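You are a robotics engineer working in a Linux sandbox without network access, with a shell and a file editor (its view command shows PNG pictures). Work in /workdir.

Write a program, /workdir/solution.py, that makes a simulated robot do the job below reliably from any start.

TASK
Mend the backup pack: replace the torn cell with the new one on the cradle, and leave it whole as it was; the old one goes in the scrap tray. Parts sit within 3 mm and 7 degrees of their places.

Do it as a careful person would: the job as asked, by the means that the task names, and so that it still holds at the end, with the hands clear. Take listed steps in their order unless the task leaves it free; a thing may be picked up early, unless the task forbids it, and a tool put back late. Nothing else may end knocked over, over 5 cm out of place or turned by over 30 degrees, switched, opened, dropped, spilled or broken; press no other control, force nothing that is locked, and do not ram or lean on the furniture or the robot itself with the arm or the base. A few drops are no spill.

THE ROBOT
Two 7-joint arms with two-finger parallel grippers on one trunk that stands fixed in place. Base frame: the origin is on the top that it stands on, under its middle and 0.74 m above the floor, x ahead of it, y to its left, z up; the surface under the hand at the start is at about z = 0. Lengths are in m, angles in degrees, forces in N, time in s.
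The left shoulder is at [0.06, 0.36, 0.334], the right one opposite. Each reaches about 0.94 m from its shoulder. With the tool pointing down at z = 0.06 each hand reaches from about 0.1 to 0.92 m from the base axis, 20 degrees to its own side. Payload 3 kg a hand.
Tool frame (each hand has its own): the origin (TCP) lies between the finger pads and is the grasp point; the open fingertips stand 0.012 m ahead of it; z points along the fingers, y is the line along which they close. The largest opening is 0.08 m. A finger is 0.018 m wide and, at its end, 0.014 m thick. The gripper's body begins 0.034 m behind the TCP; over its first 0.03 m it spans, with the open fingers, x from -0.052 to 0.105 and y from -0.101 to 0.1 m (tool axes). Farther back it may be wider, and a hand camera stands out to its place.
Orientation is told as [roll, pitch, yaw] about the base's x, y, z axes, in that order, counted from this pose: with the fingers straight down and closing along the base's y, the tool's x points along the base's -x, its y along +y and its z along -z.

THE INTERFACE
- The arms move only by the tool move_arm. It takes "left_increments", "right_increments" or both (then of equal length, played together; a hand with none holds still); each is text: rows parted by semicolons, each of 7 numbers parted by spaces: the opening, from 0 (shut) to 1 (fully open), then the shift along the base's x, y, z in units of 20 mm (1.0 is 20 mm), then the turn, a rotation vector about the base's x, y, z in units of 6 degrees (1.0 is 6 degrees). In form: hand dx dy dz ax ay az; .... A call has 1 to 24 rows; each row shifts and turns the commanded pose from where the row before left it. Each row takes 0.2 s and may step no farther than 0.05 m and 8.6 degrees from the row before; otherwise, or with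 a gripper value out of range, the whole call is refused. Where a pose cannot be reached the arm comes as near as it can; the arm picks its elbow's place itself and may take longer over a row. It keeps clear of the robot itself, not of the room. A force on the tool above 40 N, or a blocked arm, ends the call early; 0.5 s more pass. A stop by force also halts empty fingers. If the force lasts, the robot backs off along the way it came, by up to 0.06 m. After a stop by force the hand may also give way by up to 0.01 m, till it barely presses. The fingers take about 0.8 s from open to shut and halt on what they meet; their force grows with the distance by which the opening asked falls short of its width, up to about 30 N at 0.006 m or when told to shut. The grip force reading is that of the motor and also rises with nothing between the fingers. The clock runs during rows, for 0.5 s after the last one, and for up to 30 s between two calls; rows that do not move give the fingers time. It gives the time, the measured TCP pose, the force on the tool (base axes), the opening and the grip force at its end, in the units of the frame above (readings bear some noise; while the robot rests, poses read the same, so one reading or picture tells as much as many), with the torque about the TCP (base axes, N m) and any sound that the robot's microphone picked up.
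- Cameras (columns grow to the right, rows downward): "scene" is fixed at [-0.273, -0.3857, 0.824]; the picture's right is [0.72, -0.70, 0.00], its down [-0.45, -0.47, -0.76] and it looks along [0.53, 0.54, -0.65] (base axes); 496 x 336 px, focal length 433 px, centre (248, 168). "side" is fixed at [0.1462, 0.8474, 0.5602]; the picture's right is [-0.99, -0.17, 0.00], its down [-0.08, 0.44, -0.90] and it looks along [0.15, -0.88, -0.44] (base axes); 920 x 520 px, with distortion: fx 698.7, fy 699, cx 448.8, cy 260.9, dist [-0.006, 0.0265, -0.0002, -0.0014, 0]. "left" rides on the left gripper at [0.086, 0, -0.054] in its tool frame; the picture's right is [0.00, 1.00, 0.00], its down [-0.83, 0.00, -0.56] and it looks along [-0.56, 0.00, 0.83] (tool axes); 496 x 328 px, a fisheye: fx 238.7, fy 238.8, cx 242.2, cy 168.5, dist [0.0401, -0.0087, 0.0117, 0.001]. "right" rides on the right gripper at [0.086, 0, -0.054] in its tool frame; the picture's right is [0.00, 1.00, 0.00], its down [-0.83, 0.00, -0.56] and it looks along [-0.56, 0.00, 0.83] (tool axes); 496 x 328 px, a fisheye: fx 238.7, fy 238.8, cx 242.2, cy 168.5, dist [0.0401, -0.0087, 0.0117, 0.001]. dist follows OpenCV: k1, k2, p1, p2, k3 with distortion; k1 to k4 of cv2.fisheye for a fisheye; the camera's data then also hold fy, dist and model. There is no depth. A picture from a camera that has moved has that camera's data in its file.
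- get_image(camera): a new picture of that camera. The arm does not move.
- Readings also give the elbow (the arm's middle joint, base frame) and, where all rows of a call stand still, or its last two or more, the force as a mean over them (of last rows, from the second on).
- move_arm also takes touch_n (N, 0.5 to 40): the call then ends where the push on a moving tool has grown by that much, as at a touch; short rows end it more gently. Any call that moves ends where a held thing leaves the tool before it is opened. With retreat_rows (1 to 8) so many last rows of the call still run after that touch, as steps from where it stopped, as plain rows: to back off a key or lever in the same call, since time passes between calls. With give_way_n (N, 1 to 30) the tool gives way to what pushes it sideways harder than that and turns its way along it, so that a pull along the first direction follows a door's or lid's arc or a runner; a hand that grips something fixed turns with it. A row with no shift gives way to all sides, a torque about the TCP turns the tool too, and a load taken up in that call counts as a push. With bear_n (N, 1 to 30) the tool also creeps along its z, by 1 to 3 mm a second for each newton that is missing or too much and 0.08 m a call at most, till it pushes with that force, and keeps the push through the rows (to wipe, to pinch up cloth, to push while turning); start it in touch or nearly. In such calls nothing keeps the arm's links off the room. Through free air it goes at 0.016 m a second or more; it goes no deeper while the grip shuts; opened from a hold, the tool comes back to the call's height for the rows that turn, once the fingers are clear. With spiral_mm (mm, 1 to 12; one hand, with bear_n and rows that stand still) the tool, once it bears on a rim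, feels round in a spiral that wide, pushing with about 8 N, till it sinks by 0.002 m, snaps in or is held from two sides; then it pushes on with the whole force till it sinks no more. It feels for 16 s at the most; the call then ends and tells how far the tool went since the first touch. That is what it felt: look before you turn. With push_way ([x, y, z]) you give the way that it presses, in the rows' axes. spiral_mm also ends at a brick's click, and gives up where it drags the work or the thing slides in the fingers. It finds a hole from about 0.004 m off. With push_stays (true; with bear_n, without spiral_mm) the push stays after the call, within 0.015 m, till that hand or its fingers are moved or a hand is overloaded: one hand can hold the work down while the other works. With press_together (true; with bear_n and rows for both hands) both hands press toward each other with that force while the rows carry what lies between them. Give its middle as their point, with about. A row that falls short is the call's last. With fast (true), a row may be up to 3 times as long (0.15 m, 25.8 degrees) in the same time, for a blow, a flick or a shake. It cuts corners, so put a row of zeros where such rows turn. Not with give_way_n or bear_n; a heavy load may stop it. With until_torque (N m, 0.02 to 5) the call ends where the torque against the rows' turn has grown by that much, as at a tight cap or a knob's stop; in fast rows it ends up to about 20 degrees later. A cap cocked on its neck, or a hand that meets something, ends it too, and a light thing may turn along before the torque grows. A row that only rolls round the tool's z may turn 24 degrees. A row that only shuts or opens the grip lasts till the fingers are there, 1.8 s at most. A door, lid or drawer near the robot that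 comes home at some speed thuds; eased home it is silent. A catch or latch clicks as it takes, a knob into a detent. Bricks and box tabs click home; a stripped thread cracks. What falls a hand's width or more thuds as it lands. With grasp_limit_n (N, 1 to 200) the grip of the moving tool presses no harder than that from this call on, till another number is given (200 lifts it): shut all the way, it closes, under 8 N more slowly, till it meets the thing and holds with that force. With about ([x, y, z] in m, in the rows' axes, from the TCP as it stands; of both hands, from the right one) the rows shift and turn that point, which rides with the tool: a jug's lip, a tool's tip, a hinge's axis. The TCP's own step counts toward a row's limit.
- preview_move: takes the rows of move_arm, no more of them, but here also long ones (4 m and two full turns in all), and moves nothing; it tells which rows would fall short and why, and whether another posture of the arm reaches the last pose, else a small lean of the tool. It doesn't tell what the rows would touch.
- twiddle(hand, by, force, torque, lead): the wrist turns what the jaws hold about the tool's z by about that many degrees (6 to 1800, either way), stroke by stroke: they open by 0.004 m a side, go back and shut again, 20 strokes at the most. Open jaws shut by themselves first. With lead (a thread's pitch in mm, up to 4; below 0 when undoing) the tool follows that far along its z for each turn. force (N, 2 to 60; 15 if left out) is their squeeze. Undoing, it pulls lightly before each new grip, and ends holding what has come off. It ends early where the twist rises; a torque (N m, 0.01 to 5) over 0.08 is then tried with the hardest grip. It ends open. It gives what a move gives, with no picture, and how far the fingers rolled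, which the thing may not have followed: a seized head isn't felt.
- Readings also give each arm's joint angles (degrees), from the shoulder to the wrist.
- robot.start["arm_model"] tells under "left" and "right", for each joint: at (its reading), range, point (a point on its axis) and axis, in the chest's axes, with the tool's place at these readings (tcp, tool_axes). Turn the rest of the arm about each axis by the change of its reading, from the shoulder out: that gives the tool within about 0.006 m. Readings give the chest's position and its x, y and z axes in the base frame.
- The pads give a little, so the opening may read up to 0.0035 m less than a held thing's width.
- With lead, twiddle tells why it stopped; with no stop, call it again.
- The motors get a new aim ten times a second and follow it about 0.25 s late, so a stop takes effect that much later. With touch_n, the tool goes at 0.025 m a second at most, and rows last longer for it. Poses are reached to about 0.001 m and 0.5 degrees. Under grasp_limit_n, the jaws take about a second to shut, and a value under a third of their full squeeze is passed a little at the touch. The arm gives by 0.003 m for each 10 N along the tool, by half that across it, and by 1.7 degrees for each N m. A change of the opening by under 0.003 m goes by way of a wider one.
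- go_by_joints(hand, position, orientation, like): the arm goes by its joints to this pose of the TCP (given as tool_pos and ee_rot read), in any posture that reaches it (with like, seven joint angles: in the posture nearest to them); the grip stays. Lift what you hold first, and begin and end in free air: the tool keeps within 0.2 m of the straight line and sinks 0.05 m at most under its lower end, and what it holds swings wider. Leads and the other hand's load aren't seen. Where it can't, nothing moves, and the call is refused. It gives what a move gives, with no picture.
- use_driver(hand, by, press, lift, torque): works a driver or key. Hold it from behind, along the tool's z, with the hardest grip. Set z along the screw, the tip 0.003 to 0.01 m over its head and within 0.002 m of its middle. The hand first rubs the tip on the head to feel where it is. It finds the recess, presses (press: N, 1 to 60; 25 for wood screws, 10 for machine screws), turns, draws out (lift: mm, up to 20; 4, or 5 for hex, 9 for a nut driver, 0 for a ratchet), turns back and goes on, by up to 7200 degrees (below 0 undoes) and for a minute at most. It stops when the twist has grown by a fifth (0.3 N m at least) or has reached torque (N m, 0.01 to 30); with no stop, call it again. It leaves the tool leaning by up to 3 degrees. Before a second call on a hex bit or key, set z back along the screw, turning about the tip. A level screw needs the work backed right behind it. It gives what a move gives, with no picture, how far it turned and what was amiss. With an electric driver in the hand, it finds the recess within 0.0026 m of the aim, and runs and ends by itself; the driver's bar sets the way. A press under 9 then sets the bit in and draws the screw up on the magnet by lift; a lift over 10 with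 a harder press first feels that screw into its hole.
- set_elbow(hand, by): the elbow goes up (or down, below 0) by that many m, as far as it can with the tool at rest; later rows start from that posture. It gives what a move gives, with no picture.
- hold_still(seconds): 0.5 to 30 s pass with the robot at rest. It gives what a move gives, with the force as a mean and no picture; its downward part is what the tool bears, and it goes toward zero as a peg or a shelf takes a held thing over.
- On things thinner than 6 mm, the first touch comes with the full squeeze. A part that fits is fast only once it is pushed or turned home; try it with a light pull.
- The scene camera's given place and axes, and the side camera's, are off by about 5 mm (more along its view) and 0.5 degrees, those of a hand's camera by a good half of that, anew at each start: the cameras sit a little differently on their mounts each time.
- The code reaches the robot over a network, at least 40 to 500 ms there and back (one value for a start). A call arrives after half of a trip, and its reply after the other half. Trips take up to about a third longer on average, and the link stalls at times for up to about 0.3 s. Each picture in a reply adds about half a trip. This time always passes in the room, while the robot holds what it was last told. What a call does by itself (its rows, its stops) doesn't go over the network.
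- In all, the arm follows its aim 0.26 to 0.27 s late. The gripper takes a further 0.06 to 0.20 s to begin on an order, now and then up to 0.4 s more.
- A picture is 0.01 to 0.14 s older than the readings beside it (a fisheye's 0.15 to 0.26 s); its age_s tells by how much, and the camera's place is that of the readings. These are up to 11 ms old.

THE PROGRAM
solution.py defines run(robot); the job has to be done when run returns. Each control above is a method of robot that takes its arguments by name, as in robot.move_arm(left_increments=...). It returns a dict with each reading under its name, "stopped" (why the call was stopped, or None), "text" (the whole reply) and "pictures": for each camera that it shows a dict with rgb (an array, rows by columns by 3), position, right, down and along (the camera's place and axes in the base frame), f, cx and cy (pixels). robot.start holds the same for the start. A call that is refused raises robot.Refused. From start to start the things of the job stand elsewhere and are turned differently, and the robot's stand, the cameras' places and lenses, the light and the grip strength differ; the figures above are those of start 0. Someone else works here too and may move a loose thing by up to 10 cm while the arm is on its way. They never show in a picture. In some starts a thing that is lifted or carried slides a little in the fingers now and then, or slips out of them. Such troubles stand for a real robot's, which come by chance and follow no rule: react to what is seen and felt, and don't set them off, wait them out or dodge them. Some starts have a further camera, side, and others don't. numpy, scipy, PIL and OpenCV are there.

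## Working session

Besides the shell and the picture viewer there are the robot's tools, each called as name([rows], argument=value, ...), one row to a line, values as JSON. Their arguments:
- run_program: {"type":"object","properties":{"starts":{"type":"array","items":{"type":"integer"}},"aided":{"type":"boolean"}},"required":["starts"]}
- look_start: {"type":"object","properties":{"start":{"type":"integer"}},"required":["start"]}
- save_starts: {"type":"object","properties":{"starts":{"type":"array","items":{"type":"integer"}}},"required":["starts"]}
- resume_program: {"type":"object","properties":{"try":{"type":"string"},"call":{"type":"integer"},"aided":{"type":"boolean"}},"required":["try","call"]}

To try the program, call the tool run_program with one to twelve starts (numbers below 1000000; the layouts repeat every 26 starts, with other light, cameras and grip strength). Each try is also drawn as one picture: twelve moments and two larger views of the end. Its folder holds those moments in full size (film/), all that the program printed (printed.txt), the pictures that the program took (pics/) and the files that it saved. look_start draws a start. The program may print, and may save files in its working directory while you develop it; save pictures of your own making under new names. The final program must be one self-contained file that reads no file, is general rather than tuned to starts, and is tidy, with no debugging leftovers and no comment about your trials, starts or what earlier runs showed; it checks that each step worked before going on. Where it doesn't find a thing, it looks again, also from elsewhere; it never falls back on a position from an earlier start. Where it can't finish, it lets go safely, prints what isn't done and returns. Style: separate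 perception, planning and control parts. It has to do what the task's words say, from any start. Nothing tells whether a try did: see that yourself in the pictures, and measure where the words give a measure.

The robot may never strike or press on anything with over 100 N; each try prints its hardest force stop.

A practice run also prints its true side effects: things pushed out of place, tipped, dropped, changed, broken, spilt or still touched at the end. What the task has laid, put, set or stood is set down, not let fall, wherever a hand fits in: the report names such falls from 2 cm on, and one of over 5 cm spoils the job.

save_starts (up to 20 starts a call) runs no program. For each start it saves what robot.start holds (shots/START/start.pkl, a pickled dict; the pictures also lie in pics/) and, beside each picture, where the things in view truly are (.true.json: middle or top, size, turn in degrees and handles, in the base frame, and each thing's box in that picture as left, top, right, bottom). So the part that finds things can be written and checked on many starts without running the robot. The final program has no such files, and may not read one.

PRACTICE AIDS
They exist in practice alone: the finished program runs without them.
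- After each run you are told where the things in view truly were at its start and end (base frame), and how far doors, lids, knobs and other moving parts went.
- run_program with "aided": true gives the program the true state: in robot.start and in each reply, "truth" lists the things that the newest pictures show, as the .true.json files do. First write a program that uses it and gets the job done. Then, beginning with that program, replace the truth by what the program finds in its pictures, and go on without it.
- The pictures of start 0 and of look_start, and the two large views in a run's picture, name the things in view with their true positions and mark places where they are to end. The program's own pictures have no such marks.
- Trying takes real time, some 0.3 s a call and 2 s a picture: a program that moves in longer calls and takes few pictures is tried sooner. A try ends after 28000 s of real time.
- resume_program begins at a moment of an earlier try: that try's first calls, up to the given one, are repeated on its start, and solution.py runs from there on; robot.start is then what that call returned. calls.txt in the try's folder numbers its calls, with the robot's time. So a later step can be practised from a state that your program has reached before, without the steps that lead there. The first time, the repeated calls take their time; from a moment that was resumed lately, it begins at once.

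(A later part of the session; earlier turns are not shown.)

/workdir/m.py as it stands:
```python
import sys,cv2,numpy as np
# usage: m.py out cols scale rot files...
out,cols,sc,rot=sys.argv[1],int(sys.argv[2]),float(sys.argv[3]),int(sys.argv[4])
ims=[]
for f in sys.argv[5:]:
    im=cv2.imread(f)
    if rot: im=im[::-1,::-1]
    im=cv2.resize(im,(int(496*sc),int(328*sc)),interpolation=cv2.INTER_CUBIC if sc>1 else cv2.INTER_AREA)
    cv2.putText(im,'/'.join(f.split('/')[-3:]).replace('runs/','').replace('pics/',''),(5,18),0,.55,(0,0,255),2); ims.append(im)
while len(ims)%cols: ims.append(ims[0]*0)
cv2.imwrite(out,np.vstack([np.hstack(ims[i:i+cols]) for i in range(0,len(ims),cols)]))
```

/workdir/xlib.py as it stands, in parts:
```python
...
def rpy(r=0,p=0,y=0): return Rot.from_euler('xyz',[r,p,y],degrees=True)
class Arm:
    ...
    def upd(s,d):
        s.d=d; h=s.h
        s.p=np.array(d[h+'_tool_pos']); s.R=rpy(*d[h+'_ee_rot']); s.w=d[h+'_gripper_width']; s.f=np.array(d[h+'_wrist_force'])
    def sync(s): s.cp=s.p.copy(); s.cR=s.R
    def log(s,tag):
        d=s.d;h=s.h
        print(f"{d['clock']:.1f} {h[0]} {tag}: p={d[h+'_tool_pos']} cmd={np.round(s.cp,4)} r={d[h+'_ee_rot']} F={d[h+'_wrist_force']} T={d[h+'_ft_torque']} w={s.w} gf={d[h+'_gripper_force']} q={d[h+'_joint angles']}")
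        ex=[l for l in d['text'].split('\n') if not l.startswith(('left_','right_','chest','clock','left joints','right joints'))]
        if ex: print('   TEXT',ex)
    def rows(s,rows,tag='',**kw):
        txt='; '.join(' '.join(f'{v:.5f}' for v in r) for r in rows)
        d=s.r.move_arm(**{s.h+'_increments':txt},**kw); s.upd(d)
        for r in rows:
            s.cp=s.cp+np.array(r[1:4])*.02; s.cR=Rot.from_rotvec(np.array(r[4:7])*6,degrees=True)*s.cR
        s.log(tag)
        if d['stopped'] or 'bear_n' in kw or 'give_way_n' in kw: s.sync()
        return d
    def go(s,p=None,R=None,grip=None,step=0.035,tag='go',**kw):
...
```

```bash
cd /workdir; R=runs/006_start0; cat $R/printed.txt | grep -v "^     {" | grep -v settle| grep -v "TEXT \['hardest[^,]*, 'stops so far: .'\]" | sed 's/ T=\[[^]]*\]//;s/ gf=[^ ]*//;s/ r=\[[^]]*\]//' | awk '{ if (NR>12 && $1+0>0) sub(/ q=.*/,""); print }' | cut -c1-300; python m.py v/a.png 3 1.3 1 $R/x_n[0-5].png $R/x_clipB_f.png $R/x_board_f.png $R/x_lid_f.png
```

```text
183.3 r go: p=[0.2582, -0.1889, 0.0914] cmd=[ 0.26  -0.19   0.093] F=[0.1, 1.0, -1.3] w=0.017 q=[-17.2, -28.8, 81.6, 173.8, 70.5, 30.5, -4.3]
184.4 r go: p=[0.2603, -0.1885, 0.0352] cmd=[ 0.26  -0.19   0.035] F=[0.3, 0.5, -0.5] w=0.017 q=[-52.1, -28.4, 118.9, 166.6, 92.6, 24.7, -22.7]
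187.1 r go: p=[0.2596, -0.1893, 0.0229] cmd=[ 0.26  -0.19   0.015] F=[0.5, -0.7, 0.8] w=0.017 q=[-54.8, -32.3, 122.8, 165.1, 97.8, 27.0, -26.0]
   TEXT ["stopped in row 10 (right hand): the force on the tool changed by as much as was asked; the commanded pose now lies on the row's line, as far along as the tool got"]
188.5 r jaw: p=[0.2604, -0.1887, 0.0228] cmd=[ 0.2596 -0.1893  0.0229] F=[-0.1, 0.2, -0.1] w=0.0299 q=[-54.9, -32.4, 122.8, 164.9, 97.6, 27.1, -25.9]
189.8 r go: p=[0.2583, -0.1888, 0.1032] cmd=[ 0.2596 -0.1893  0.1029] F=[0.0, -0.4, -0.9] w=0.0299 q=[-15.4, -41.9, 82.3, 173.8, 75.7, 43.0, -6.3]
191.9 r go: p=[0.299, 0.0012, 0.1291] cmd=[ 0.3  -0.    0.13] F=[0.1, 0.0, -0.2] w=0.0299 q=[-34.8, -44.6, 97.4, 144.7, 63.9, 50.8, 13.3]
194.2 r go: p=[0.157, 0.1676, 0.1303] cmd=[0.157 0.165 0.13 ] F=[0.3, 0.0, 0.7] w=0.08 q=[-37.9, -35.7, 117.7, 126.9, 46.4, 45.3, 57.4]
195.9 r go: p=[0.1561, 0.1664, 0.0597] cmd=[0.157 0.165 0.06 ] F=[0.0, 0.3, 0.2] w=0.08 q=[-53.9, -36.6, 136.8, 126.2, 46.3, 34.6, 57.1]
197.2 r go: p=[0.1559, 0.1665, 0.0593] cmd=[0.157 0.165 0.06 ] F=[0.3, 0.1, 0.1] w=0.0323 q=[-54.0, -36.7, 136.8, 126.2, 46.4, 34.5, 57.0]
198.0 r go: p=[0.1563, 0.1671, 0.0277] cmd=[0.157 0.165 0.027] F=[0.2, -0.4, -0.7] w=0.0323 q=[-60.0, -39.3, 143.7, 124.7, 47.2, 30.8, 56.4]
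203.6 r jaw: p=[0.1567, 0.1654, 0.027] cmd=[0.1566 0.1648 0.027 ] F=[-0.1, -0.6, 0.7] w=0.0169 q=[-59.9, -39.2, 143.7, 125.0, 47.5, 30.6, 56.0]
205.9 r go: p=[0.1585, 0.1647, 0.1072] cmd=[0.1566 0.1648 0.107 ] F=[-0.1, -0.5, -1.1] w=0.0169
208.0 r go: p=[0.299, 0.0053, 0.1016] cmd=[0.298 0.004 0.1  ] F=[-0.6, 0.1, -1.3] w=0.0169
209.0 r go: p=[0.3005, 0.0056, 0.0474] cmd=[0.298 0.004 0.046] F=[0.7, -0.9, -0.1] w=0.0169
210.8 r go: p=[0.2986, 0.0037, 0.0442] cmd=[0.2965 0.003  0.0432] F=[0.2, 0.4, -2.0] w=0.0169
211.6 r go: p=[0.298, 0.0036, 0.0413] cmd=[0.2965 0.003  0.0412] F=[0.5, 0.1, -0.9] w=0.0169
212.4 r go: p=[0.2979, 0.0036, 0.0397] cmd=[0.2965 0.003  0.0392] F=[-1.0, 0.5, -0.8] w=0.0169
213.2 r go: p=[0.2976, 0.0035, 0.0368] cmd=[0.2965 0.003  0.0372] F=[0.1, 0.4, -0.7] w=0.0169
214.0 r go: p=[0.2975, 0.004, 0.0355] cmd=[0.2965 0.003  0.0352] F=[-1.6, 0.0, -0.8] w=0.0169
214.8 r go: p=[0.2976, 0.0039, 0.0341] cmd=[0.2965 0.003  0.0332] F=[-0.3, 0.3, 0.0] w=0.0169
215.6 r go: p=[0.2977, 0.0042, 0.0315] cmd=[0.2965 0.003  0.0312] F=[-0.5, -0.1, 0.6] w=0.0169
216.4 r go: p=[0.2976, 0.0043, 0.0289] cmd=[0.2965 0.003  0.0292] F=[-0.4, -0.1, -0.6] w=0.0169
217.2 r go: p=[0.2969, 0.0036, 0.0276] cmd=[0.2965 0.003  0.0272] F=[-0.2, 2.5, -0.8] w=0.0169
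218.0 r go: p=[0.297, 0.0037, 0.0271] cmd=[0.2965 0.003  0.0252] F=[-1.5, -0.8, 6.6] w=0.0169
218.8 r go: p=[0.2971, 0.0038, 0.0268] cmd=[0.2965 0.003  0.0232] F=[-2.2, -1.2, 9.2] w=0.0169
221.0 r jaw: p=[0.2972, 0.0041, 0.0271] cmd=[0.2965 0.003  0.0232] F=[-0.3, 2.2, 0.3] w=0.0192
222.8 r go: p=[0.297, 0.0027, 0.0438] cmd=[0.2965 0.003  0.0432] F=[-1.4, 0.2, 0.6] w=0.0209
223.9 r go: p=[0.2971, 0.0013, 0.0826] cmd=[0.2965 0.003  0.0832] F=[-1.5, -0.9, 0.5] w=0.0209
227.1 r go: p=[0.2989, 0.0201, 0.1296] cmd=[0.298 0.02  0.13 ] F=[0.3, -0.2, 1.0] w=0.0209
229.1 r go: p=[0.3719, -0.1701, 0.1303] cmd=[ 0.371 -0.169  0.13 ] F=[1.1, 0.0, -1.2] w=0.026
230.7 r go: p=[0.3722, -0.1695, 0.0385] cmd=[ 0.371  -0.169   0.0385] F=[0.5, -0.9, -0.5] w=0.026
232.0 r go: p=[0.3733, -0.1701, 0.0129] cmd=[ 0.371  -0.169   0.0135] F=[0.4, -0.1, 0.2] w=0.026
238.7 r jaw: p=[0.3712, -0.1681, 0.0145] cmd=[ 0.3705 -0.1686  0.0143] F=[0.1, -0.3, -0.2] w=0.0111
240.6 r go: p=[0.3699, -0.1702, 0.1304] cmd=[ 0.371 -0.169  0.13 ] F=[-0.5, 0.2, -0.7] w=0.0111
242.8 r go: p=[0.321, 0.0204, 0.13] cmd=[0.32 0.02 0.13] F=[0.7, 0.0, 0.0] w=0.0111
244.0 r go: p=[0.3222, 0.018, 0.0529] cmd=[0.32   0.02   0.0525] F=[0.5, -0.1, 0.2] w=0.0111
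245.7 r go: p=[0.3196, 0.0201, 0.0517] cmd=[0.3187 0.0212 0.0508] F=[-0.8, -0.8, -0.5] w=0.0111
246.5 r go: p=[0.3198, 0.0202, 0.0506] cmd=[0.3187 0.0212 0.0493] F=[0.1, -0.5, 0.9] w=0.0111
247.5 r go: p=[0.3203, 0.021, 0.0481] cmd=[0.3187 0.0212 0.0478] F=[-0.3, 0.0, -0.2] w=0.0111
248.3 r go: p=[0.3197, 0.0209, 0.0477] cmd=[0.3187 0.0212 0.0463] F=[0.5, -0.1, 0.2] w=0.0111
249.1 r go: p=[0.3198, 0.0209, 0.0466] cmd=[0.3187 0.0212 0.0448] F=[0.7, -0.5, -0.1] w=0.0111
249.9 r go: p=[0.3197, 0.0209, 0.0449] cmd=[0.3187 0.0212 0.0433] F=[0.4, 1.1, -0.7] w=0.0111
250.7 r go: p=[0.3199, 0.021, 0.0425] cmd=[0.3187 0.0212 0.0418] F=[-0.3, 0.1, 1.4] w=0.0111
251.5 r go: p=[0.32, 0.0209, 0.0415] cmd=[0.3187 0.0212 0.0403] F=[-2.0, -3.2, 5.0] w=0.0111
   TEXT ['heard: snap']
252.4 r go: p=[0.32, 0.0209, 0.0414] cmd=[0.3187 0.0212 0.0388] F=[-4.3, -3.9, 6.9] w=0.0111
253.2 r go: p=[0.3201, 0.0209, 0.0414] cmd=[0.3187 0.0212 0.0373] F=[-5.4, -5.3, 13.6] w=0.0111
254.0 r go: p=[0.32, 0.0208, 0.0414] cmd=[0.3187 0.0212 0.0358] F=[-4.1, -3.6, 18.1] w=0.0111
256.0 r jaw: p=[0.32, 0.0208, 0.0414] cmd=[0.3187 0.0212 0.0358] F=[0.7, -0.3, -0.3] w=0.0264
257.0 r go: p=[0.3189, 0.0198, 0.1009] cmd=[0.32 0.02 0.1 ] F=[0.3, -0.5, 0.1] w=0.0264
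258.0 r go: p=[0.3197, 0.0181, 0.1296] cmd=[0.32 0.02 0.13] F=[0.3, -0.7, -0.6] w=0.0264
261.2 r go: p=[0.2395, 0.2112, 0.128] cmd=[0.222 0.251 0.13 ] F=[-0.5, -0.3, 0.2] w=0.0264
   TEXT ['right hand out of reach, approached as far as the arm can: row 7 (row 7: the arm would meet the other arm; short by 0.01 m and 0.0 degrees)']
262.8 r go: p=[0.2405, 0.2117, 0.0394] cmd=[0.222  0.251  0.0385] F=[-1.0, -0.6, -0.7] w=0.0264
264.1 r go: p=[0.2411, 0.2141, 0.0228] cmd=[0.222  0.251  0.0135] F=[-0.6, -6.1, 21.1] w=0.0263
   TEXT ['the left upper arm leant on something, up to 23 N', 'stops so far: 1', 'stopped in row 1 (right hand): the arm was blocked (forearm on the other arm); the commanded pose is now the measured one']
   TEXT ['the left upper arm leant on something, up to 40 N', 'hardest press of base, trunk or arm so far: 40 N', 'stops so far: 2', 'stopped in row 1 (left hand): the arm was blocked (upper arm on the other arm); the commanded pose is now the measured one']
   TEXT ['hardest press of base, trunk or arm so far: 40 N', 'stops so far: 3', 'stopped in row 1 (left hand): the arm was blocked (arm near the other arm); the commanded pose is now the measured one']
   TEXT ['the left upper arm leant on something, up to 48 N', 'hardest press of base, trunk or arm so far: 47 N', 'stops so far: 4', 'stopped in row 1 (right hand): the arm was blocked (forearm on the other arm); the commanded pose is now the measured one']
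   TEXT ['the left upper arm leant on something, up to 19 N', 'hardest press of base, trunk or arm so far: 47 N', 'stops so far: 5', 'stopped in row 1 (right hand): the arm was blocked (forearm on the other arm); the commanded pose is now the measured one']
   TEXT ['hardest press of base, trunk or arm so far: 47 N', 'stops so far: 6', 'stopped in row 1 (right hand): the arm was blocked (hand on something outside); the commanded pose is now the measured one']
271.2 r jaw: p=[0.2319, 0.2409, 0.0231] cmd=[0.2319 0.241  0.0231] F=[0.2, 0.0, 0.4] w=0.0
   TEXT ['hardest press of base, trunk or arm so far: 47 N', 'stops so far: 6']
273.0 r go: p=[0.2289, 0.2427, 0.0429] cmd=[0.222 0.251 0.13 ] F=[-0.2, -1.4, -0.4] w=0.0
   TEXT ['right hand out of reach, approached as far as the arm can: row 3 (row 3: the arm would meet the other arm; short by 0.018 m and 0.0 degrees)', 'hardest press of base, trunk or arm so far: 47 N', 'stops so far: 7', 'stopped in row 3 (left hand): the arm was blocked (arm near the other arm);
275.2 r go: p=[0.272, 0.0188, 0.1307] cmd=[0.276 0.02  0.13 ] F=[-0.5, 0.7, 0.4] w=0.0
   TEXT ['hardest press of base, trunk or arm so far: 47 N', 'stops so far: 7']
276.4 r go: p=[0.2756, 0.0206, 0.0502] cmd=[0.276  0.02   0.0525] F=[-0.3, 0.2, -0.3] w=0.0
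   TEXT ['hardest press of base, trunk or arm so far: 47 N', 'stops so far: 7']
   TEXT ['hardest press of base, trunk or arm so far: 47 N', 'stops so far: 7']
   TEXT ['hardest press of base, trunk or arm so far: 47 N', 'stops so far: 7']
278.9 r go: p=[0.2762, 0.0199, 0.0527] cmd=[0.2764 0.0196 0.0531] F=[-0.4, 0.2, -0.6] w=0.0
   TEXT ['hardest press of base, trunk or arm so far: 47 N', 'stops so far: 7']
279.7 r go: p=[0.2764, 0.019, 0.0502] cmd=[0.2764 0.0196 0.0516] F=[1.3, -0.6, 0.4] w=0.0
   TEXT ['hardest press of base, trunk or arm so far: 47 N', 'stops so far: 7']
280.5 r go: p=[0.2751, 0.0187, 0.0491] cmd=[0.2764 0.0196 0.0501] F=[-0.5, 0.3, 0.1] w=0.0
   TEXT ['hardest press of base, trunk or arm so far: 47 N', 'stops so far: 7']
281.4 r go: p=[0.2752, 0.0185, 0.0475] cmd=[0.2764 0.0196 0.0486] F=[0.2, 0.7, -0.3] w=0.0
   TEXT ['hardest press of base, trunk or arm so far: 47 N', 'stops so far: 7']
282.2 r go: p=[0.2749, 0.0189, 0.0464] cmd=[0.2764 0.0196 0.0471] F=[-0.8, 0.6, -1.2] w=0.0
   TEXT ['hardest press of base, trunk or arm so far: 47 N', 'stops so far: 7']
283.0 r go: p=[0.275, 0.019, 0.0455] cmd=[0.2764 0.0196 0.0456] F=[0.7, 0.4, -0.1] w=0.0
   TEXT ['hardest press of base, trunk or arm so far: 47 N', 'stops so far: 7']
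283.8 r go: p=[0.2759, 0.0182, 0.0443] cmd=[0.2764 0.0196 0.0441] F=[0.5, 0.3, 0.7] w=0.0
   TEXT ['hardest press of base, trunk or arm so far: 47 N', 'stops so far: 7']
284.6 r go: p=[0.275, 0.0189, 0.0433] cmd=[0.2764 0.0196 0.0426] F=[0.8, 0.7, 0.9] w=0.0
   TEXT ['hardest press of base, trunk or arm so far: 47 N', 'stops so far: 7']
285.4 r go: p=[0.2763, 0.0194, 0.0413] cmd=[0.2764 0.0196 0.0411] F=[1.2, 0.4, 0.7] w=0.0
   TEXT ['hardest press of base, trunk or arm so far: 47 N', 'stops so far: 7']
286.2 r go: p=[0.2762, 0.0194, 0.0392] cmd=[0.2764 0.0196 0.0396] F=[-0.6, 0.1, 0.5] w=0.0
   TEXT ['hardest press of base, trunk or arm so far: 47 N', 'stops so far: 7']
287.0 r go: p=[0.2753, 0.0202, 0.0371] cmd=[0.2764 0.0196 0.0381] F=[0.6, 0.3, -0.4] w=0.0
   TEXT ['hardest press of base, trunk or arm so far: 47 N', 'stops so far: 7']
287.8 r go: p=[0.2761, 0.0194, 0.0358] cmd=[0.2764 0.0196 0.0366] F=[0.0, -0.2, -0.6] w=0.0
   TEXT ['hardest press of base, trunk or arm so far: 47 N', 'stops so far: 7']
288.6 r go: p=[0.2763, 0.0198, 0.0348] cmd=[0.2764 0.0196 0.0351] F=[-0.4, 0.5, 1.2] w=0.0
   TEXT ['hardest press of base, trunk or arm so far: 47 N', 'stops so far: 7']
289.4 r go: p=[0.2762, 0.0203, 0.0338] cmd=[0.2764 0.0196 0.0336] F=[1.8, -1.0, 4.0] w=0.0
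   TEXT ['hardest press of base, trunk or arm so far: 47 N', 'stops so far: 7']
291.5 r jaw: p=[0.2763, 0.0203, 0.0341] cmd=[0.2764 0.0196 0.0336] F=[0.2, 0.5, 1.3] w=0.0261
   TEXT ['hardest press of base, trunk or arm so far: 47 N', 'stops so far: 7']
292.5 r go: p=[0.2731, 0.0187, 0.0974] cmd=[0.276 0.02  0.1  ] F=[-1.1, 0.6, 0.4] w=0.0261
   TEXT ['hardest press of base, trunk or arm so far: 47 N', 'stops so far: 7']
293.4 r go: p=[0.2747, 0.0195, 0.1281] cmd=[0.276 0.02  0.13 ] F=[0.2, -0.2, 0.4] w=0.0261
   TEXT ['hardest press of base, trunk or arm so far: 47 N', 'stops so far: 7']
294.9 r go: p=[0.1688, 0.0211, 0.1274] cmd=[0.168 0.021 0.13 ] F=[0.7, -0.1, 0.2] w=0.045
   TEXT ['hardest press of base, trunk or arm so far: 47 N', 'stops so far: 7']
296.5 r go: p=[0.1666, 0.0197, 0.0394] cmd=[0.168 0.021 0.04 ] F=[-0.1, 1.1, -0.3] w=0.045
   TEXT ['hardest press of base, trunk or arm so far: 47 N', 'stops so far: 7']
297.9 r go: p=[0.167, 0.0201, 0.0145] cmd=[0.168 0.021 0.015] F=[0.0, 0.2, 0.1] w=0.045
   TEXT ['hardest press of base, trunk or arm so far: 47 N', 'stops so far: 7']
   TEXT ['hardest press of base, trunk or arm so far: 47 N', 'stops so far: 7']
300.7 r jaw: p=[0.1681, 0.0207, 0.0147] cmd=[0.1686 0.0215 0.0153] F=[0.0, 0.4, 0.3] w=0.0236
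   TEXT ['hardest press of base, trunk or arm so far: 47 N', 'stops so far: 7']
302.7 r go: p=[0.1676, 0.0219, 0.1298] cmd=[0.168 0.021 0.13 ] F=[0.6, 0.0, -0.1] w=0.0236
   TEXT ['hardest press of base, trunk or arm so far: 47 N', 'stops so far: 7']
304.3 r go: p=[0.297, 0.0242, 0.1283] cmd=[0.298 0.02  0.13 ] F=[0.8, 0.2, -0.7] w=0.0236
   TEXT ['hardest press of base, trunk or arm so far: 47 N', 'stops so far: 7']
305.4 r go: p=[0.3004, 0.0206, 0.0678] cmd=[0.298 0.02  0.068] F=[-0.6, 0.1, -0.2] w=0.0236
   TEXT ['hardest press of base, trunk or arm so far: 47 N', 'stops so far: 7']
   TEXT ['hardest press of base, trunk or arm so far: 47 N', 'stops so far: 7']
   TEXT ['hardest press of base, trunk or arm so far: 47 N', 'stops so far: 7']
   TEXT ['hardest press of base, trunk or arm so far: 47 N', 'stops so far: 7']
308.8 r go: p=[0.2969, 0.0198, 0.0669] cmd=[0.2967 0.0199 0.067 ] F=[0.8, 0.1, -0.7] w=0.0236
   TEXT ['hardest press of base, trunk or arm so far: 47 N', 'stops so far: 7']
309.6 r go: p=[0.297, 0.0197, 0.0645] cmd=[0.2967 0.0199 0.0655] F=[-0.2, 0.9, -1.0] w=0.0236
   TEXT ['hardest press of base, trunk or arm so far: 47 N', 'stops so far: 7']
310.5 r go: p=[0.2964, 0.0191, 0.0639] cmd=[0.2967 0.0199 0.064 ] F=[0.1, -0.8, -0.2] w=0.0236
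   TEXT ['hardest press of base, trunk or arm so far: 47 N', 'stops so far: 7']
311.3 r go: p=[0.2964, 0.0196, 0.0623] cmd=[0.2967 0.0199 0.0625] F=[0.1, 0.4, -0.5] w=0.0236
   TEXT ['hardest press of base, trunk or arm so far: 47 N', 'stops so far: 7']
312.1 r go: p=[0.2966, 0.0194, 0.0613] cmd=[0.2967 0.0199 0.061 ] F=[0.5, 0.6, -2.0] w=0.0236
   TEXT ['hardest press of base, trunk or arm so far: 47 N', 'stops so far: 7']
312.9 r go: p=[0.2974, 0.0201, 0.0591] cmd=[0.2967 0.0199 0.0595] F=[2.0, 0.5, 0.7] w=0.0236
   TEXT ['hardest press of base, trunk or arm so far: 47 N', 'stops so far: 7']
313.8 r go: p=[0.2976, 0.0201, 0.0581] cmd=[0.2967 0.0199 0.058 ] F=[3.3, 2.0, 0.7] w=0.0236
   TEXT ['hardest press of base, trunk or arm so far: 47 N', 'stops so far: 7']
314.6 r go: p=[0.2977, 0.0201, 0.0559] cmd=[0.2967 0.0199 0.0565] F=[3.5, 2.1, -1.1] w=0.0236
   TEXT ['heard: snap', 'hardest press of base, trunk or arm so far: 47 N', 'stops so far: 7']
315.4 r go: p=[0.2979, 0.0202, 0.0556] cmd=[0.2967 0.0199 0.055 ] F=[5.0, 4.3, 0.5] w=0.0236
   TEXT ['hardest press of base, trunk or arm so far: 47 N', 'stops so far: 7']
316.2 r go: p=[0.2979, 0.0202, 0.0556] cmd=[0.2967 0.0199 0.0535] F=[3.7, 3.4, 5.1] w=0.0236
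   TEXT ['hardest press of base, trunk or arm so far: 47 N', 'stops so far: 7']
317.0 r go: p=[0.2979, 0.0202, 0.0556] cmd=[0.2967 0.0199 0.052 ] F=[4.6, -0.4, 8.4] w=0.0236
   TEXT ['hardest press of base, trunk or arm so far: 47 N', 'stops so far: 7']
317.8 r go: p=[0.2979, 0.0202, 0.0556] cmd=[0.2967 0.0199 0.0505] F=[6.6, 1.4, 13.4] w=0.0236
   TEXT ['hardest press of base, trunk or arm so far: 47 N', 'stops so far: 7']
318.6 r go: p=[0.2979, 0.0202, 0.0556] cmd=[0.2967 0.0199 0.049 ] F=[0.8, -0.7, 19.9] w=0.0236
   TEXT ['hardest press of base, trunk or arm so far: 47 N', 'stops so far: 7']
320.4 r jaw: p=[0.2979, 0.0202, 0.0556] cmd=[0.2967 0.0199 0.049 ] F=[-0.3, -0.7, -0.7] w=0.0455
   TEXT ['hardest press of base, trunk or arm so far: 47 N', 'stops so far: 7']
321.6 r go: p=[0.2975, 0.0182, 0.0967] cmd=[0.298 0.02  0.1  ] F=[-0.7, 0.4, 0.2] w=0.0455
   TEXT ['hardest press of base, trunk or arm so far: 47 N', 'stops so far: 7']
322.5 r go: p=[0.2982, 0.0217, 0.1266] cmd=[0.298 0.02  0.13 ] F=[-0.1, -0.2, -0.7] w=0.0455
   TEXT ['hardest press of base, trunk or arm so far: 47 N', 'stops so far: 7']
325.1 r go: p=[0.3289, 0.3286, 0.1288] cmd=[0.33  0.329 0.13 ] F=[-0.2, 0.1, -0.1] w=0.0404
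   TEXT ['hardest press of base, trunk or arm so far: 47 N', 'stops so far: 7']
326.3 r go: p=[0.3307, 0.3293, 0.0878] cmd=[0.33  0.329 0.09 ] F=[-0.1, 0.5, -0.3] w=0.0404
   TEXT ['hardest press of base, trunk or arm so far: 47 N', 'stops so far: 7']
327.9 r go: p=[0.3306, 0.3289, 0.064] cmd=[0.33  0.329 0.065] F=[0.5, -0.8, 1.0] w=0.0404
   TEXT ['hardest press of base, trunk or arm so far: 47 N', 'stops so far: 7']
   TEXT ['hardest press of base, trunk or arm so far: 47 N', 'stops so far: 7']
   TEXT ['hardest press of base, trunk or arm so far: 47 N', 'stops so far: 7']
   TEXT ['hardest press of base, trunk or arm so far: 47 N', 'stops so far: 7']
   TEXT ['hardest press of base, trunk or arm so far: 47 N', 'stops so far: 7']
   TEXT ['hardest press of base, trunk or arm so far: 47 N', 'stops so far: 7']
   TEXT ['hardest press of base, trunk or arm so far: 47 N', 'stops so far: 7']
334.6 r jaw: p=[0.3299, 0.3284, 0.066] cmd=[0.329  0.3297 0.0663] F=[0.1, 0.0, -0.1] w=0.0136
   TEXT ['hardest press of base, trunk or arm so far: 47 N', 'stops so far: 7']
336.2 r go: p=[0.3289, 0.3269, 0.1304] cmd=[0.33  0.329 0.13 ] F=[-0.1, 0.6, -1.1] w=0.0136
   TEXT ['hardest press of base, trunk or arm so far: 47 N', 'stops so far: 7']
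338.7 r go: p=[0.2994, 0.02, 0.1275] cmd=[0.298 0.02  0.13 ] F=[-0.5, 0.0, -1.2] w=0.0136
   TEXT ['hardest press of base, trunk or arm so far: 47 N', 'stops so far: 7']
339.7 r go: p=[0.2984, 0.0198, 0.0903] cmd=[0.298 0.02  0.091] F=[0.4, -0.5, -0.9] w=0.0136
   TEXT ['hardest press of base, trunk or arm so far: 47 N', 'stops so far: 7']
   TEXT ['hardest press of base, trunk or arm so far: 47 N', 'stops so far: 7']
   TEXT ['hardest press of base, trunk or arm so far: 47 N', 'stops so far: 7']
   TEXT ['hardest press of base, trunk or arm so far: 47 N', 'stops so far: 7']
   TEXT ['hardest press of base, trunk or arm so far: 47 N', 'stops so far: 7']
   TEXT ['hardest press of base, trunk or arm so far: 47 N', 'stops so far: 7']
   TEXT ['hardest press of base, trunk or arm so far: 47 N', 'stops so far: 7']
345.6 r go: p=[0.2975, 0.0204, 0.0897] cmd=[0.2983 0.0206 0.0904] F=[-0.7, 0.4, -1.3] w=0.0136
   TEXT ['hardest press of base, trunk or arm so far: 47 N', 'stops so far: 7']
346.4 r go: p=[0.2976, 0.0204, 0.0879] cmd=[0.2983 0.0206 0.0889] F=[-0.2, 0.2, -1.5] w=0.0136
   TEXT ['hardest press of base, trunk or arm so far: 47 N', 'stops so far: 7']
347.2 r go: p=[0.2976, 0.0203, 0.0869] cmd=[0.2983 0.0206 0.0874] F=[0.4, -0.1, -1.1] w=0.0136
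   TEXT ['hardest press of base, trunk or arm so far: 47 N', 'stops so far: 7']
348.0 r go: p=[0.2976, 0.0201, 0.0851] cmd=[0.2983 0.0206 0.0859] F=[-0.2, -0.8, -1.5] w=0.0136
   TEXT ['hardest press of base, trunk or arm so far: 47 N', 'stops so far: 7']
348.8 r go: p=[0.2975, 0.0203, 0.0836] cmd=[0.2983 0.0206 0.0844] F=[-0.6, 0.6, -1.5] w=0.0136
   TEXT ['hardest press of base, trunk or arm so far: 47 N', 'stops so far: 7']
349.6 r go: p=[0.2982, 0.0198, 0.082] cmd=[0.2983 0.0206 0.0829] F=[0.0, -1.3, -1.8] w=0.0136
   TEXT ['hardest press of base, trunk or arm so far: 47 N', 'stops so far: 7']
350.4 r go: p=[0.2982, 0.0196, 0.0815] cmd=[0.2983 0.0206 0.0814] F=[-0.7, -1.8, 1.9] w=0.0136
   TEXT ['hardest press of base, trunk or arm so far: 47 N', 'stops so far: 7']
351.2 r go: p=[0.2981, 0.0195, 0.0812] cmd=[0.2983 0.0206 0.0799] F=[-0.7, -2.9, 5.7] w=0.0136
   TEXT ['hardest press of base, trunk or arm so far: 47 N', 'stops so far: 7']
352.0 r go: p=[0.2983, 0.0199, 0.081] cmd=[0.2983 0.0206 0.0784] F=[-3.0, -6.0, 12.7] w=0.0136
   TEXT ['hardest press of base, trunk or arm so far: 47 N', 'stops so far: 7']
352.9 r go: p=[0.2978, 0.0191, 0.0801] cmd=[0.2983 0.0206 0.0769] F=[-4.2, -11.6, 14.3] w=0.0136
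   TEXT ['heard: snap', 'hardest press of base, trunk or arm so far: 47 N', 'stops so far: 7']
353.7 r go: p=[0.2978, 0.0191, 0.0801] cmd=[0.2983 0.0206 0.0754] F=[-3.9, -10.6, 19.4] w=0.0136
   TEXT ['hardest press of base, trunk or arm so far: 47 N', 'stops so far: 7']
355.9 r jaw: p=[0.2978, 0.019, 0.08] cmd=[0.2983 0.0206 0.0754] F=[0.2, -0.1, -0.3] w=0.0399
   TEXT ['hardest press of base, trunk or arm so far: 47 N', 'stops so far: 7']
356.7 r go: p=[0.2978, 0.0213, 0.1005] cmd=[0.298 0.02  0.1  ] F=[-0.2, -0.3, 0.8] w=0.0399
   TEXT ['hardest press of base, trunk or arm so far: 47 N', 'stops so far: 7']
357.8 r go: p=[0.2983, 0.0203, 0.1293] cmd=[0.298 0.02  0.13 ] F=[0.5, -0.6, 0.6] w=0.0399
   TEXT ['hardest press of base, trunk or arm so far: 47 N', 'stops so far: 7']
```

View /workdir/v/a.png

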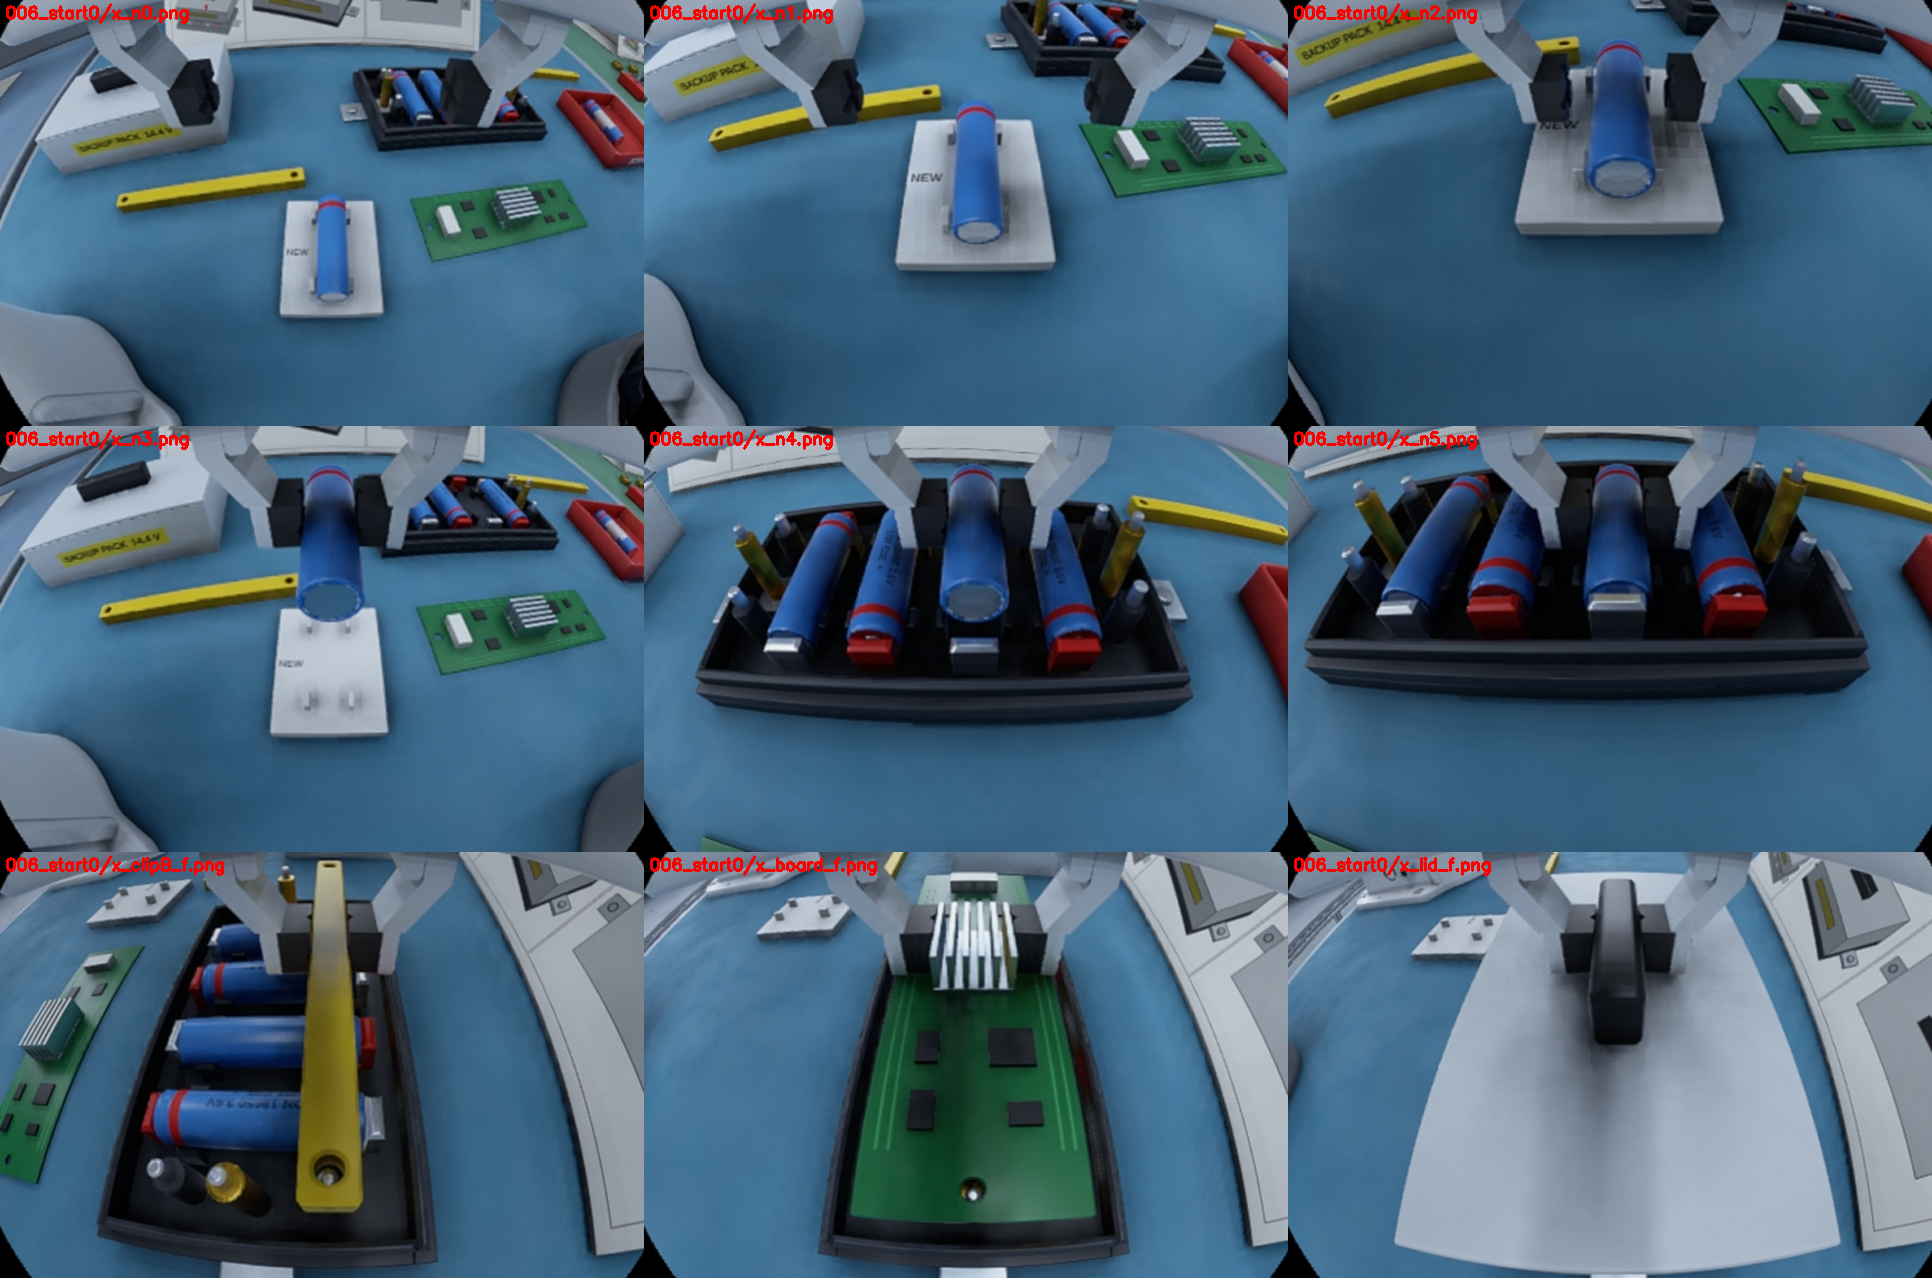

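View /workdir/runs/006_start0/film.png

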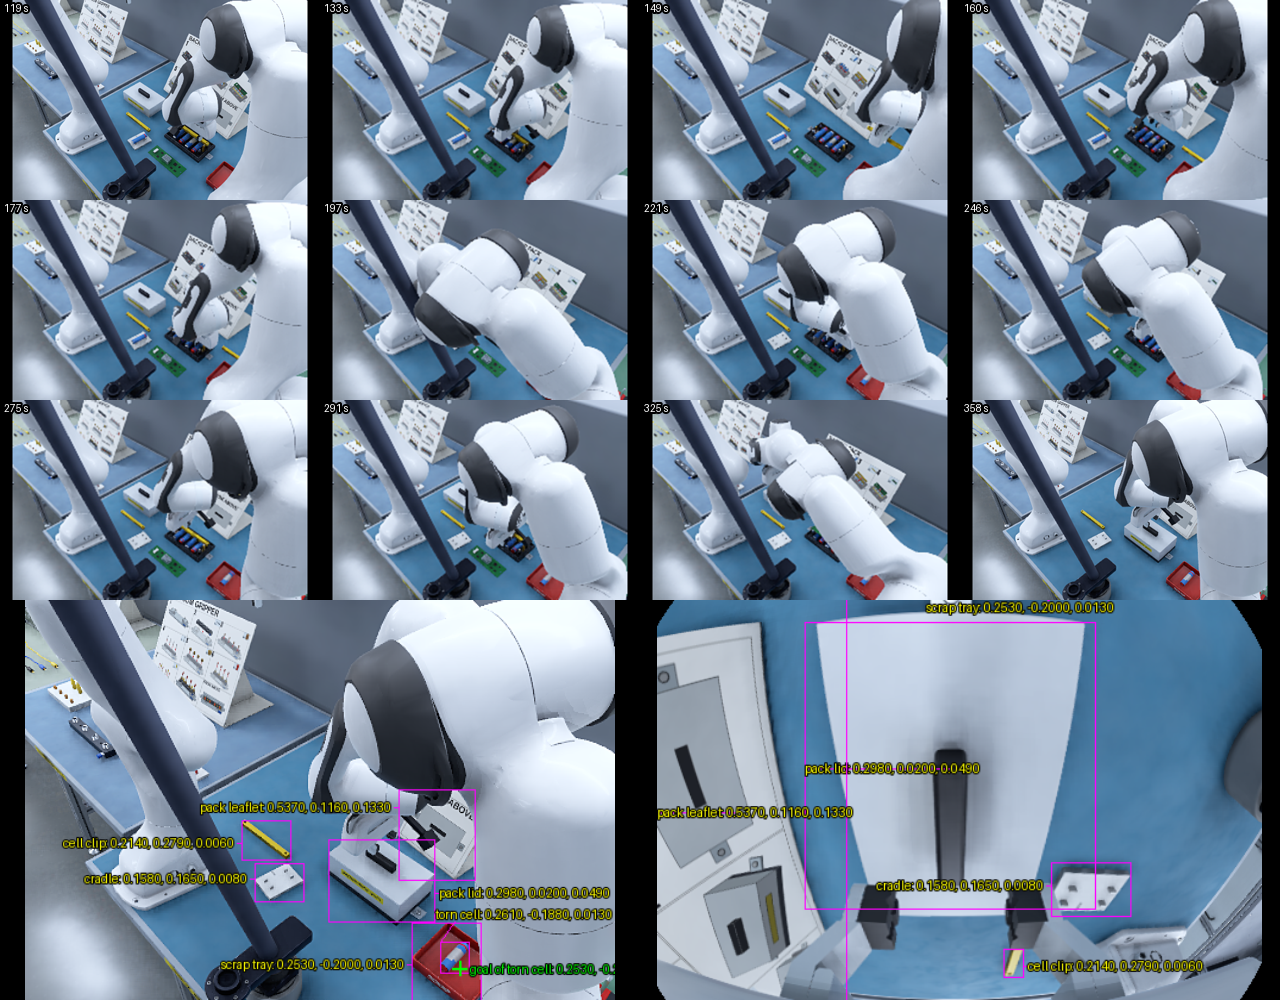

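```bash
cd /workdir
cat > e5.py <<'E'
CELLS=[(0.113,0.163,-117),(0.138,0.226,-58),(0.105,0.186,-69),(0.197,0.249,-106),(0.164,0.233,-67),(0.135,0.129,-88),(0.095,0.12,-112),(0.105,0.126,-115),(0.108,0.146,-54),(0.149,0.069,-62),(0.207,0.262,-54),(0.266,0.364,-59)]
def prev(A,poses):
    p,R=A.cp,A.cR; rows=[]
    for q,S in poses:
        rows.append([0.4,*((np.array(q)-p)/.02),*((S*R.inv()).as_rotvec(degrees=True)/6)]); p,R=np.array(q),S
    return A.r.preview_move(**{A.h+'_increments':'; '.join(' '.join(f'{v:.4f}' for v in r) for r in rows)})
def run(robot):
    import time,re
    L=Arm(robot,'left'); A=Arm(robot,'right')
    L.go([*L.p[:2],0.4]); A.go([*A.p[:2],0.4])
    L.go([0.48,0.6,0.42]); L.go([0.12,0.86,0.42],rpy(0,0,60))
    d=robot.go_by_joints(hand='left',position=[0.12,0.86,0.42],orientation=[0,0,60],like=[-83,-10,0,115,0,75,-23]); L.upd(d); L.sync(); L.log('gbj')
    A.go([0.35,0.0,0.35],rpy(0,0,50)); A.go([0.3,0.05,0.2],rpy(0,0,90))
    first=True
    for x,y,a in CELLS:
        out=[]
        for dy,pt in((0,0),(0,20),(180,0),(180,-20),(90,0),(90,20)):
            R=rpy(0,pt,a+90+dy)
            t=time.time();d=prev(A,[((x,y,0.15),R),((x,y,0.08),R),((x,y,0.027),R)])
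            if first: print(d,time.time()-t); first=False
            out.append(f'  {dy},{pt}: '+d['text'][:230].replace('\n','|'))
        print(x,y,a); print('\n'.join(out))
E
cat xlib.py e5.py > solution.py
```

```text
(no output)
```

run_program(starts=[0])

```text
start 0: the program ran to its end; ended at 21 s after 79 calls; force stops 0; side effects: none; picture: runs/007_start0/film.png
truly, at the start (base frame, m): cell middle [0.157, 0.165, 0.017], turned -99.0 degrees; pack lid middle [0.298, 0.02, 0.049], turned -90.0 degrees; scrap top [0.253, -0.2, 0.004], turned -90.0 degrees; pack leaflet middle [0.537, 0.116, 0.133], turned -97.0 degrees; scrap tray middle [0.253, -0.2, 0.013], turned -90.0 degrees; thumb nut middle [0.433, -0.44, 0.007], turned -90.0 degrees
truly, at the end (base frame, m): cell middle [0.157, 0.165, 0.017], turned -99.0 degrees; pack lid middle [0.298, 0.02, 0.049], turned -90.0 degrees; scrap top [0.253, -0.2, 0.004], turned -90.0 degrees; pack leaflet middle [0.537, 0.116, 0.133], turned -97.0 degrees; cradle middle [0.158, 0.165, 0.008], turned -99.0 degrees; scrap tray middle [0.253, -0.2, 0.013], turned -90.0 degrees
re reaches the last pose from here; it does with the tool turned by [5.0, 30.0, 0.0] degrees about t
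  0,20: right hand would fall short: row 2, 3 (row 2: the arm would meet the robot's body; short by 0.039 m and 0.0 degrees; no clear posture reaches the last pose from here; it does with the tool turned by [2.0, 14.0, -4.0] degrees about
  180,0: right hand would fall short: row 1, 2, 3 (row 1: the arm would meet the other arm; short by 0.011 m and 6.0 degrees; no clear posture reaches the last pose from here; it does with the tool turned by [24.0, 18.0, 0.0] degrees about
  180,-20: right hand would fall short: row 2, 3 (row 2: the arm would meet the robot's body; short by 0.037 m and 0.0 degrees; no clear posture reaches the last pose from here; it does with the tool turned by [11.0, 8.0, -5.0] degrees about
  90,0: right hand would fall short: row 1, 2, 3 (row 1: the arm would meet the other arm; short by 0.007 m and 1.0 degrees; another posture of the arm reaches the last pose)
  90,20: right hand would fall short: row 1, 2, 3 (row 1: the arm would meet the other arm; short by 0.066 m and 11.0 degrees; no clear posture reaches the last pose from here; it does with the tool turned by [-8.0, 11.0, -5.0] degrees abo
0.266 0.364 -59
  0,0: right hand would fall short: row 1, 2, 3 (row 1: the arm would meet the other arm; short by 0.048 m and 8.0 degrees; another posture of the arm reaches the last pose)
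  0,20: right hand would fall short: row 1, 2, 3 (row 1: the arm would meet the other arm; short by 0.059 m and 12.0 degrees; no clear posture reaches the last pose from here; it does with the tool turned by [24.0, 15.0, -10.0] degrees ab
  180,0: right hand would fall short: row 1, 2, 3 (row 1: the arm would meet the other arm; short by 0.036 m and 13.0 degrees; another posture of the arm reaches the last pose)
  180,-20: right hand would fall short: row 1, 2, 3 (row 1: the arm would meet the other arm; short by 0.022 m and 8.0 degrees; no clear posture reaches the last pose from here; it does with the tool turned by [24.0, 15.0, -10.0] degrees abo
  90,0: right hand would fall short: row 1, 2, 3 (row 1: the arm would meet the other arm; short by 0.048 m and 4.0 degrees; another posture of the arm reaches the last pose)
  90,20: right hand would fall short: row 1, 2, 3 (row 1: the arm would meet the other arm; short by 0.091 m and 10.0 degrees; no clear posture reaches the last pose from here; it does with the tool turned by [26.0, 15.0, 0.0] degrees abou
```

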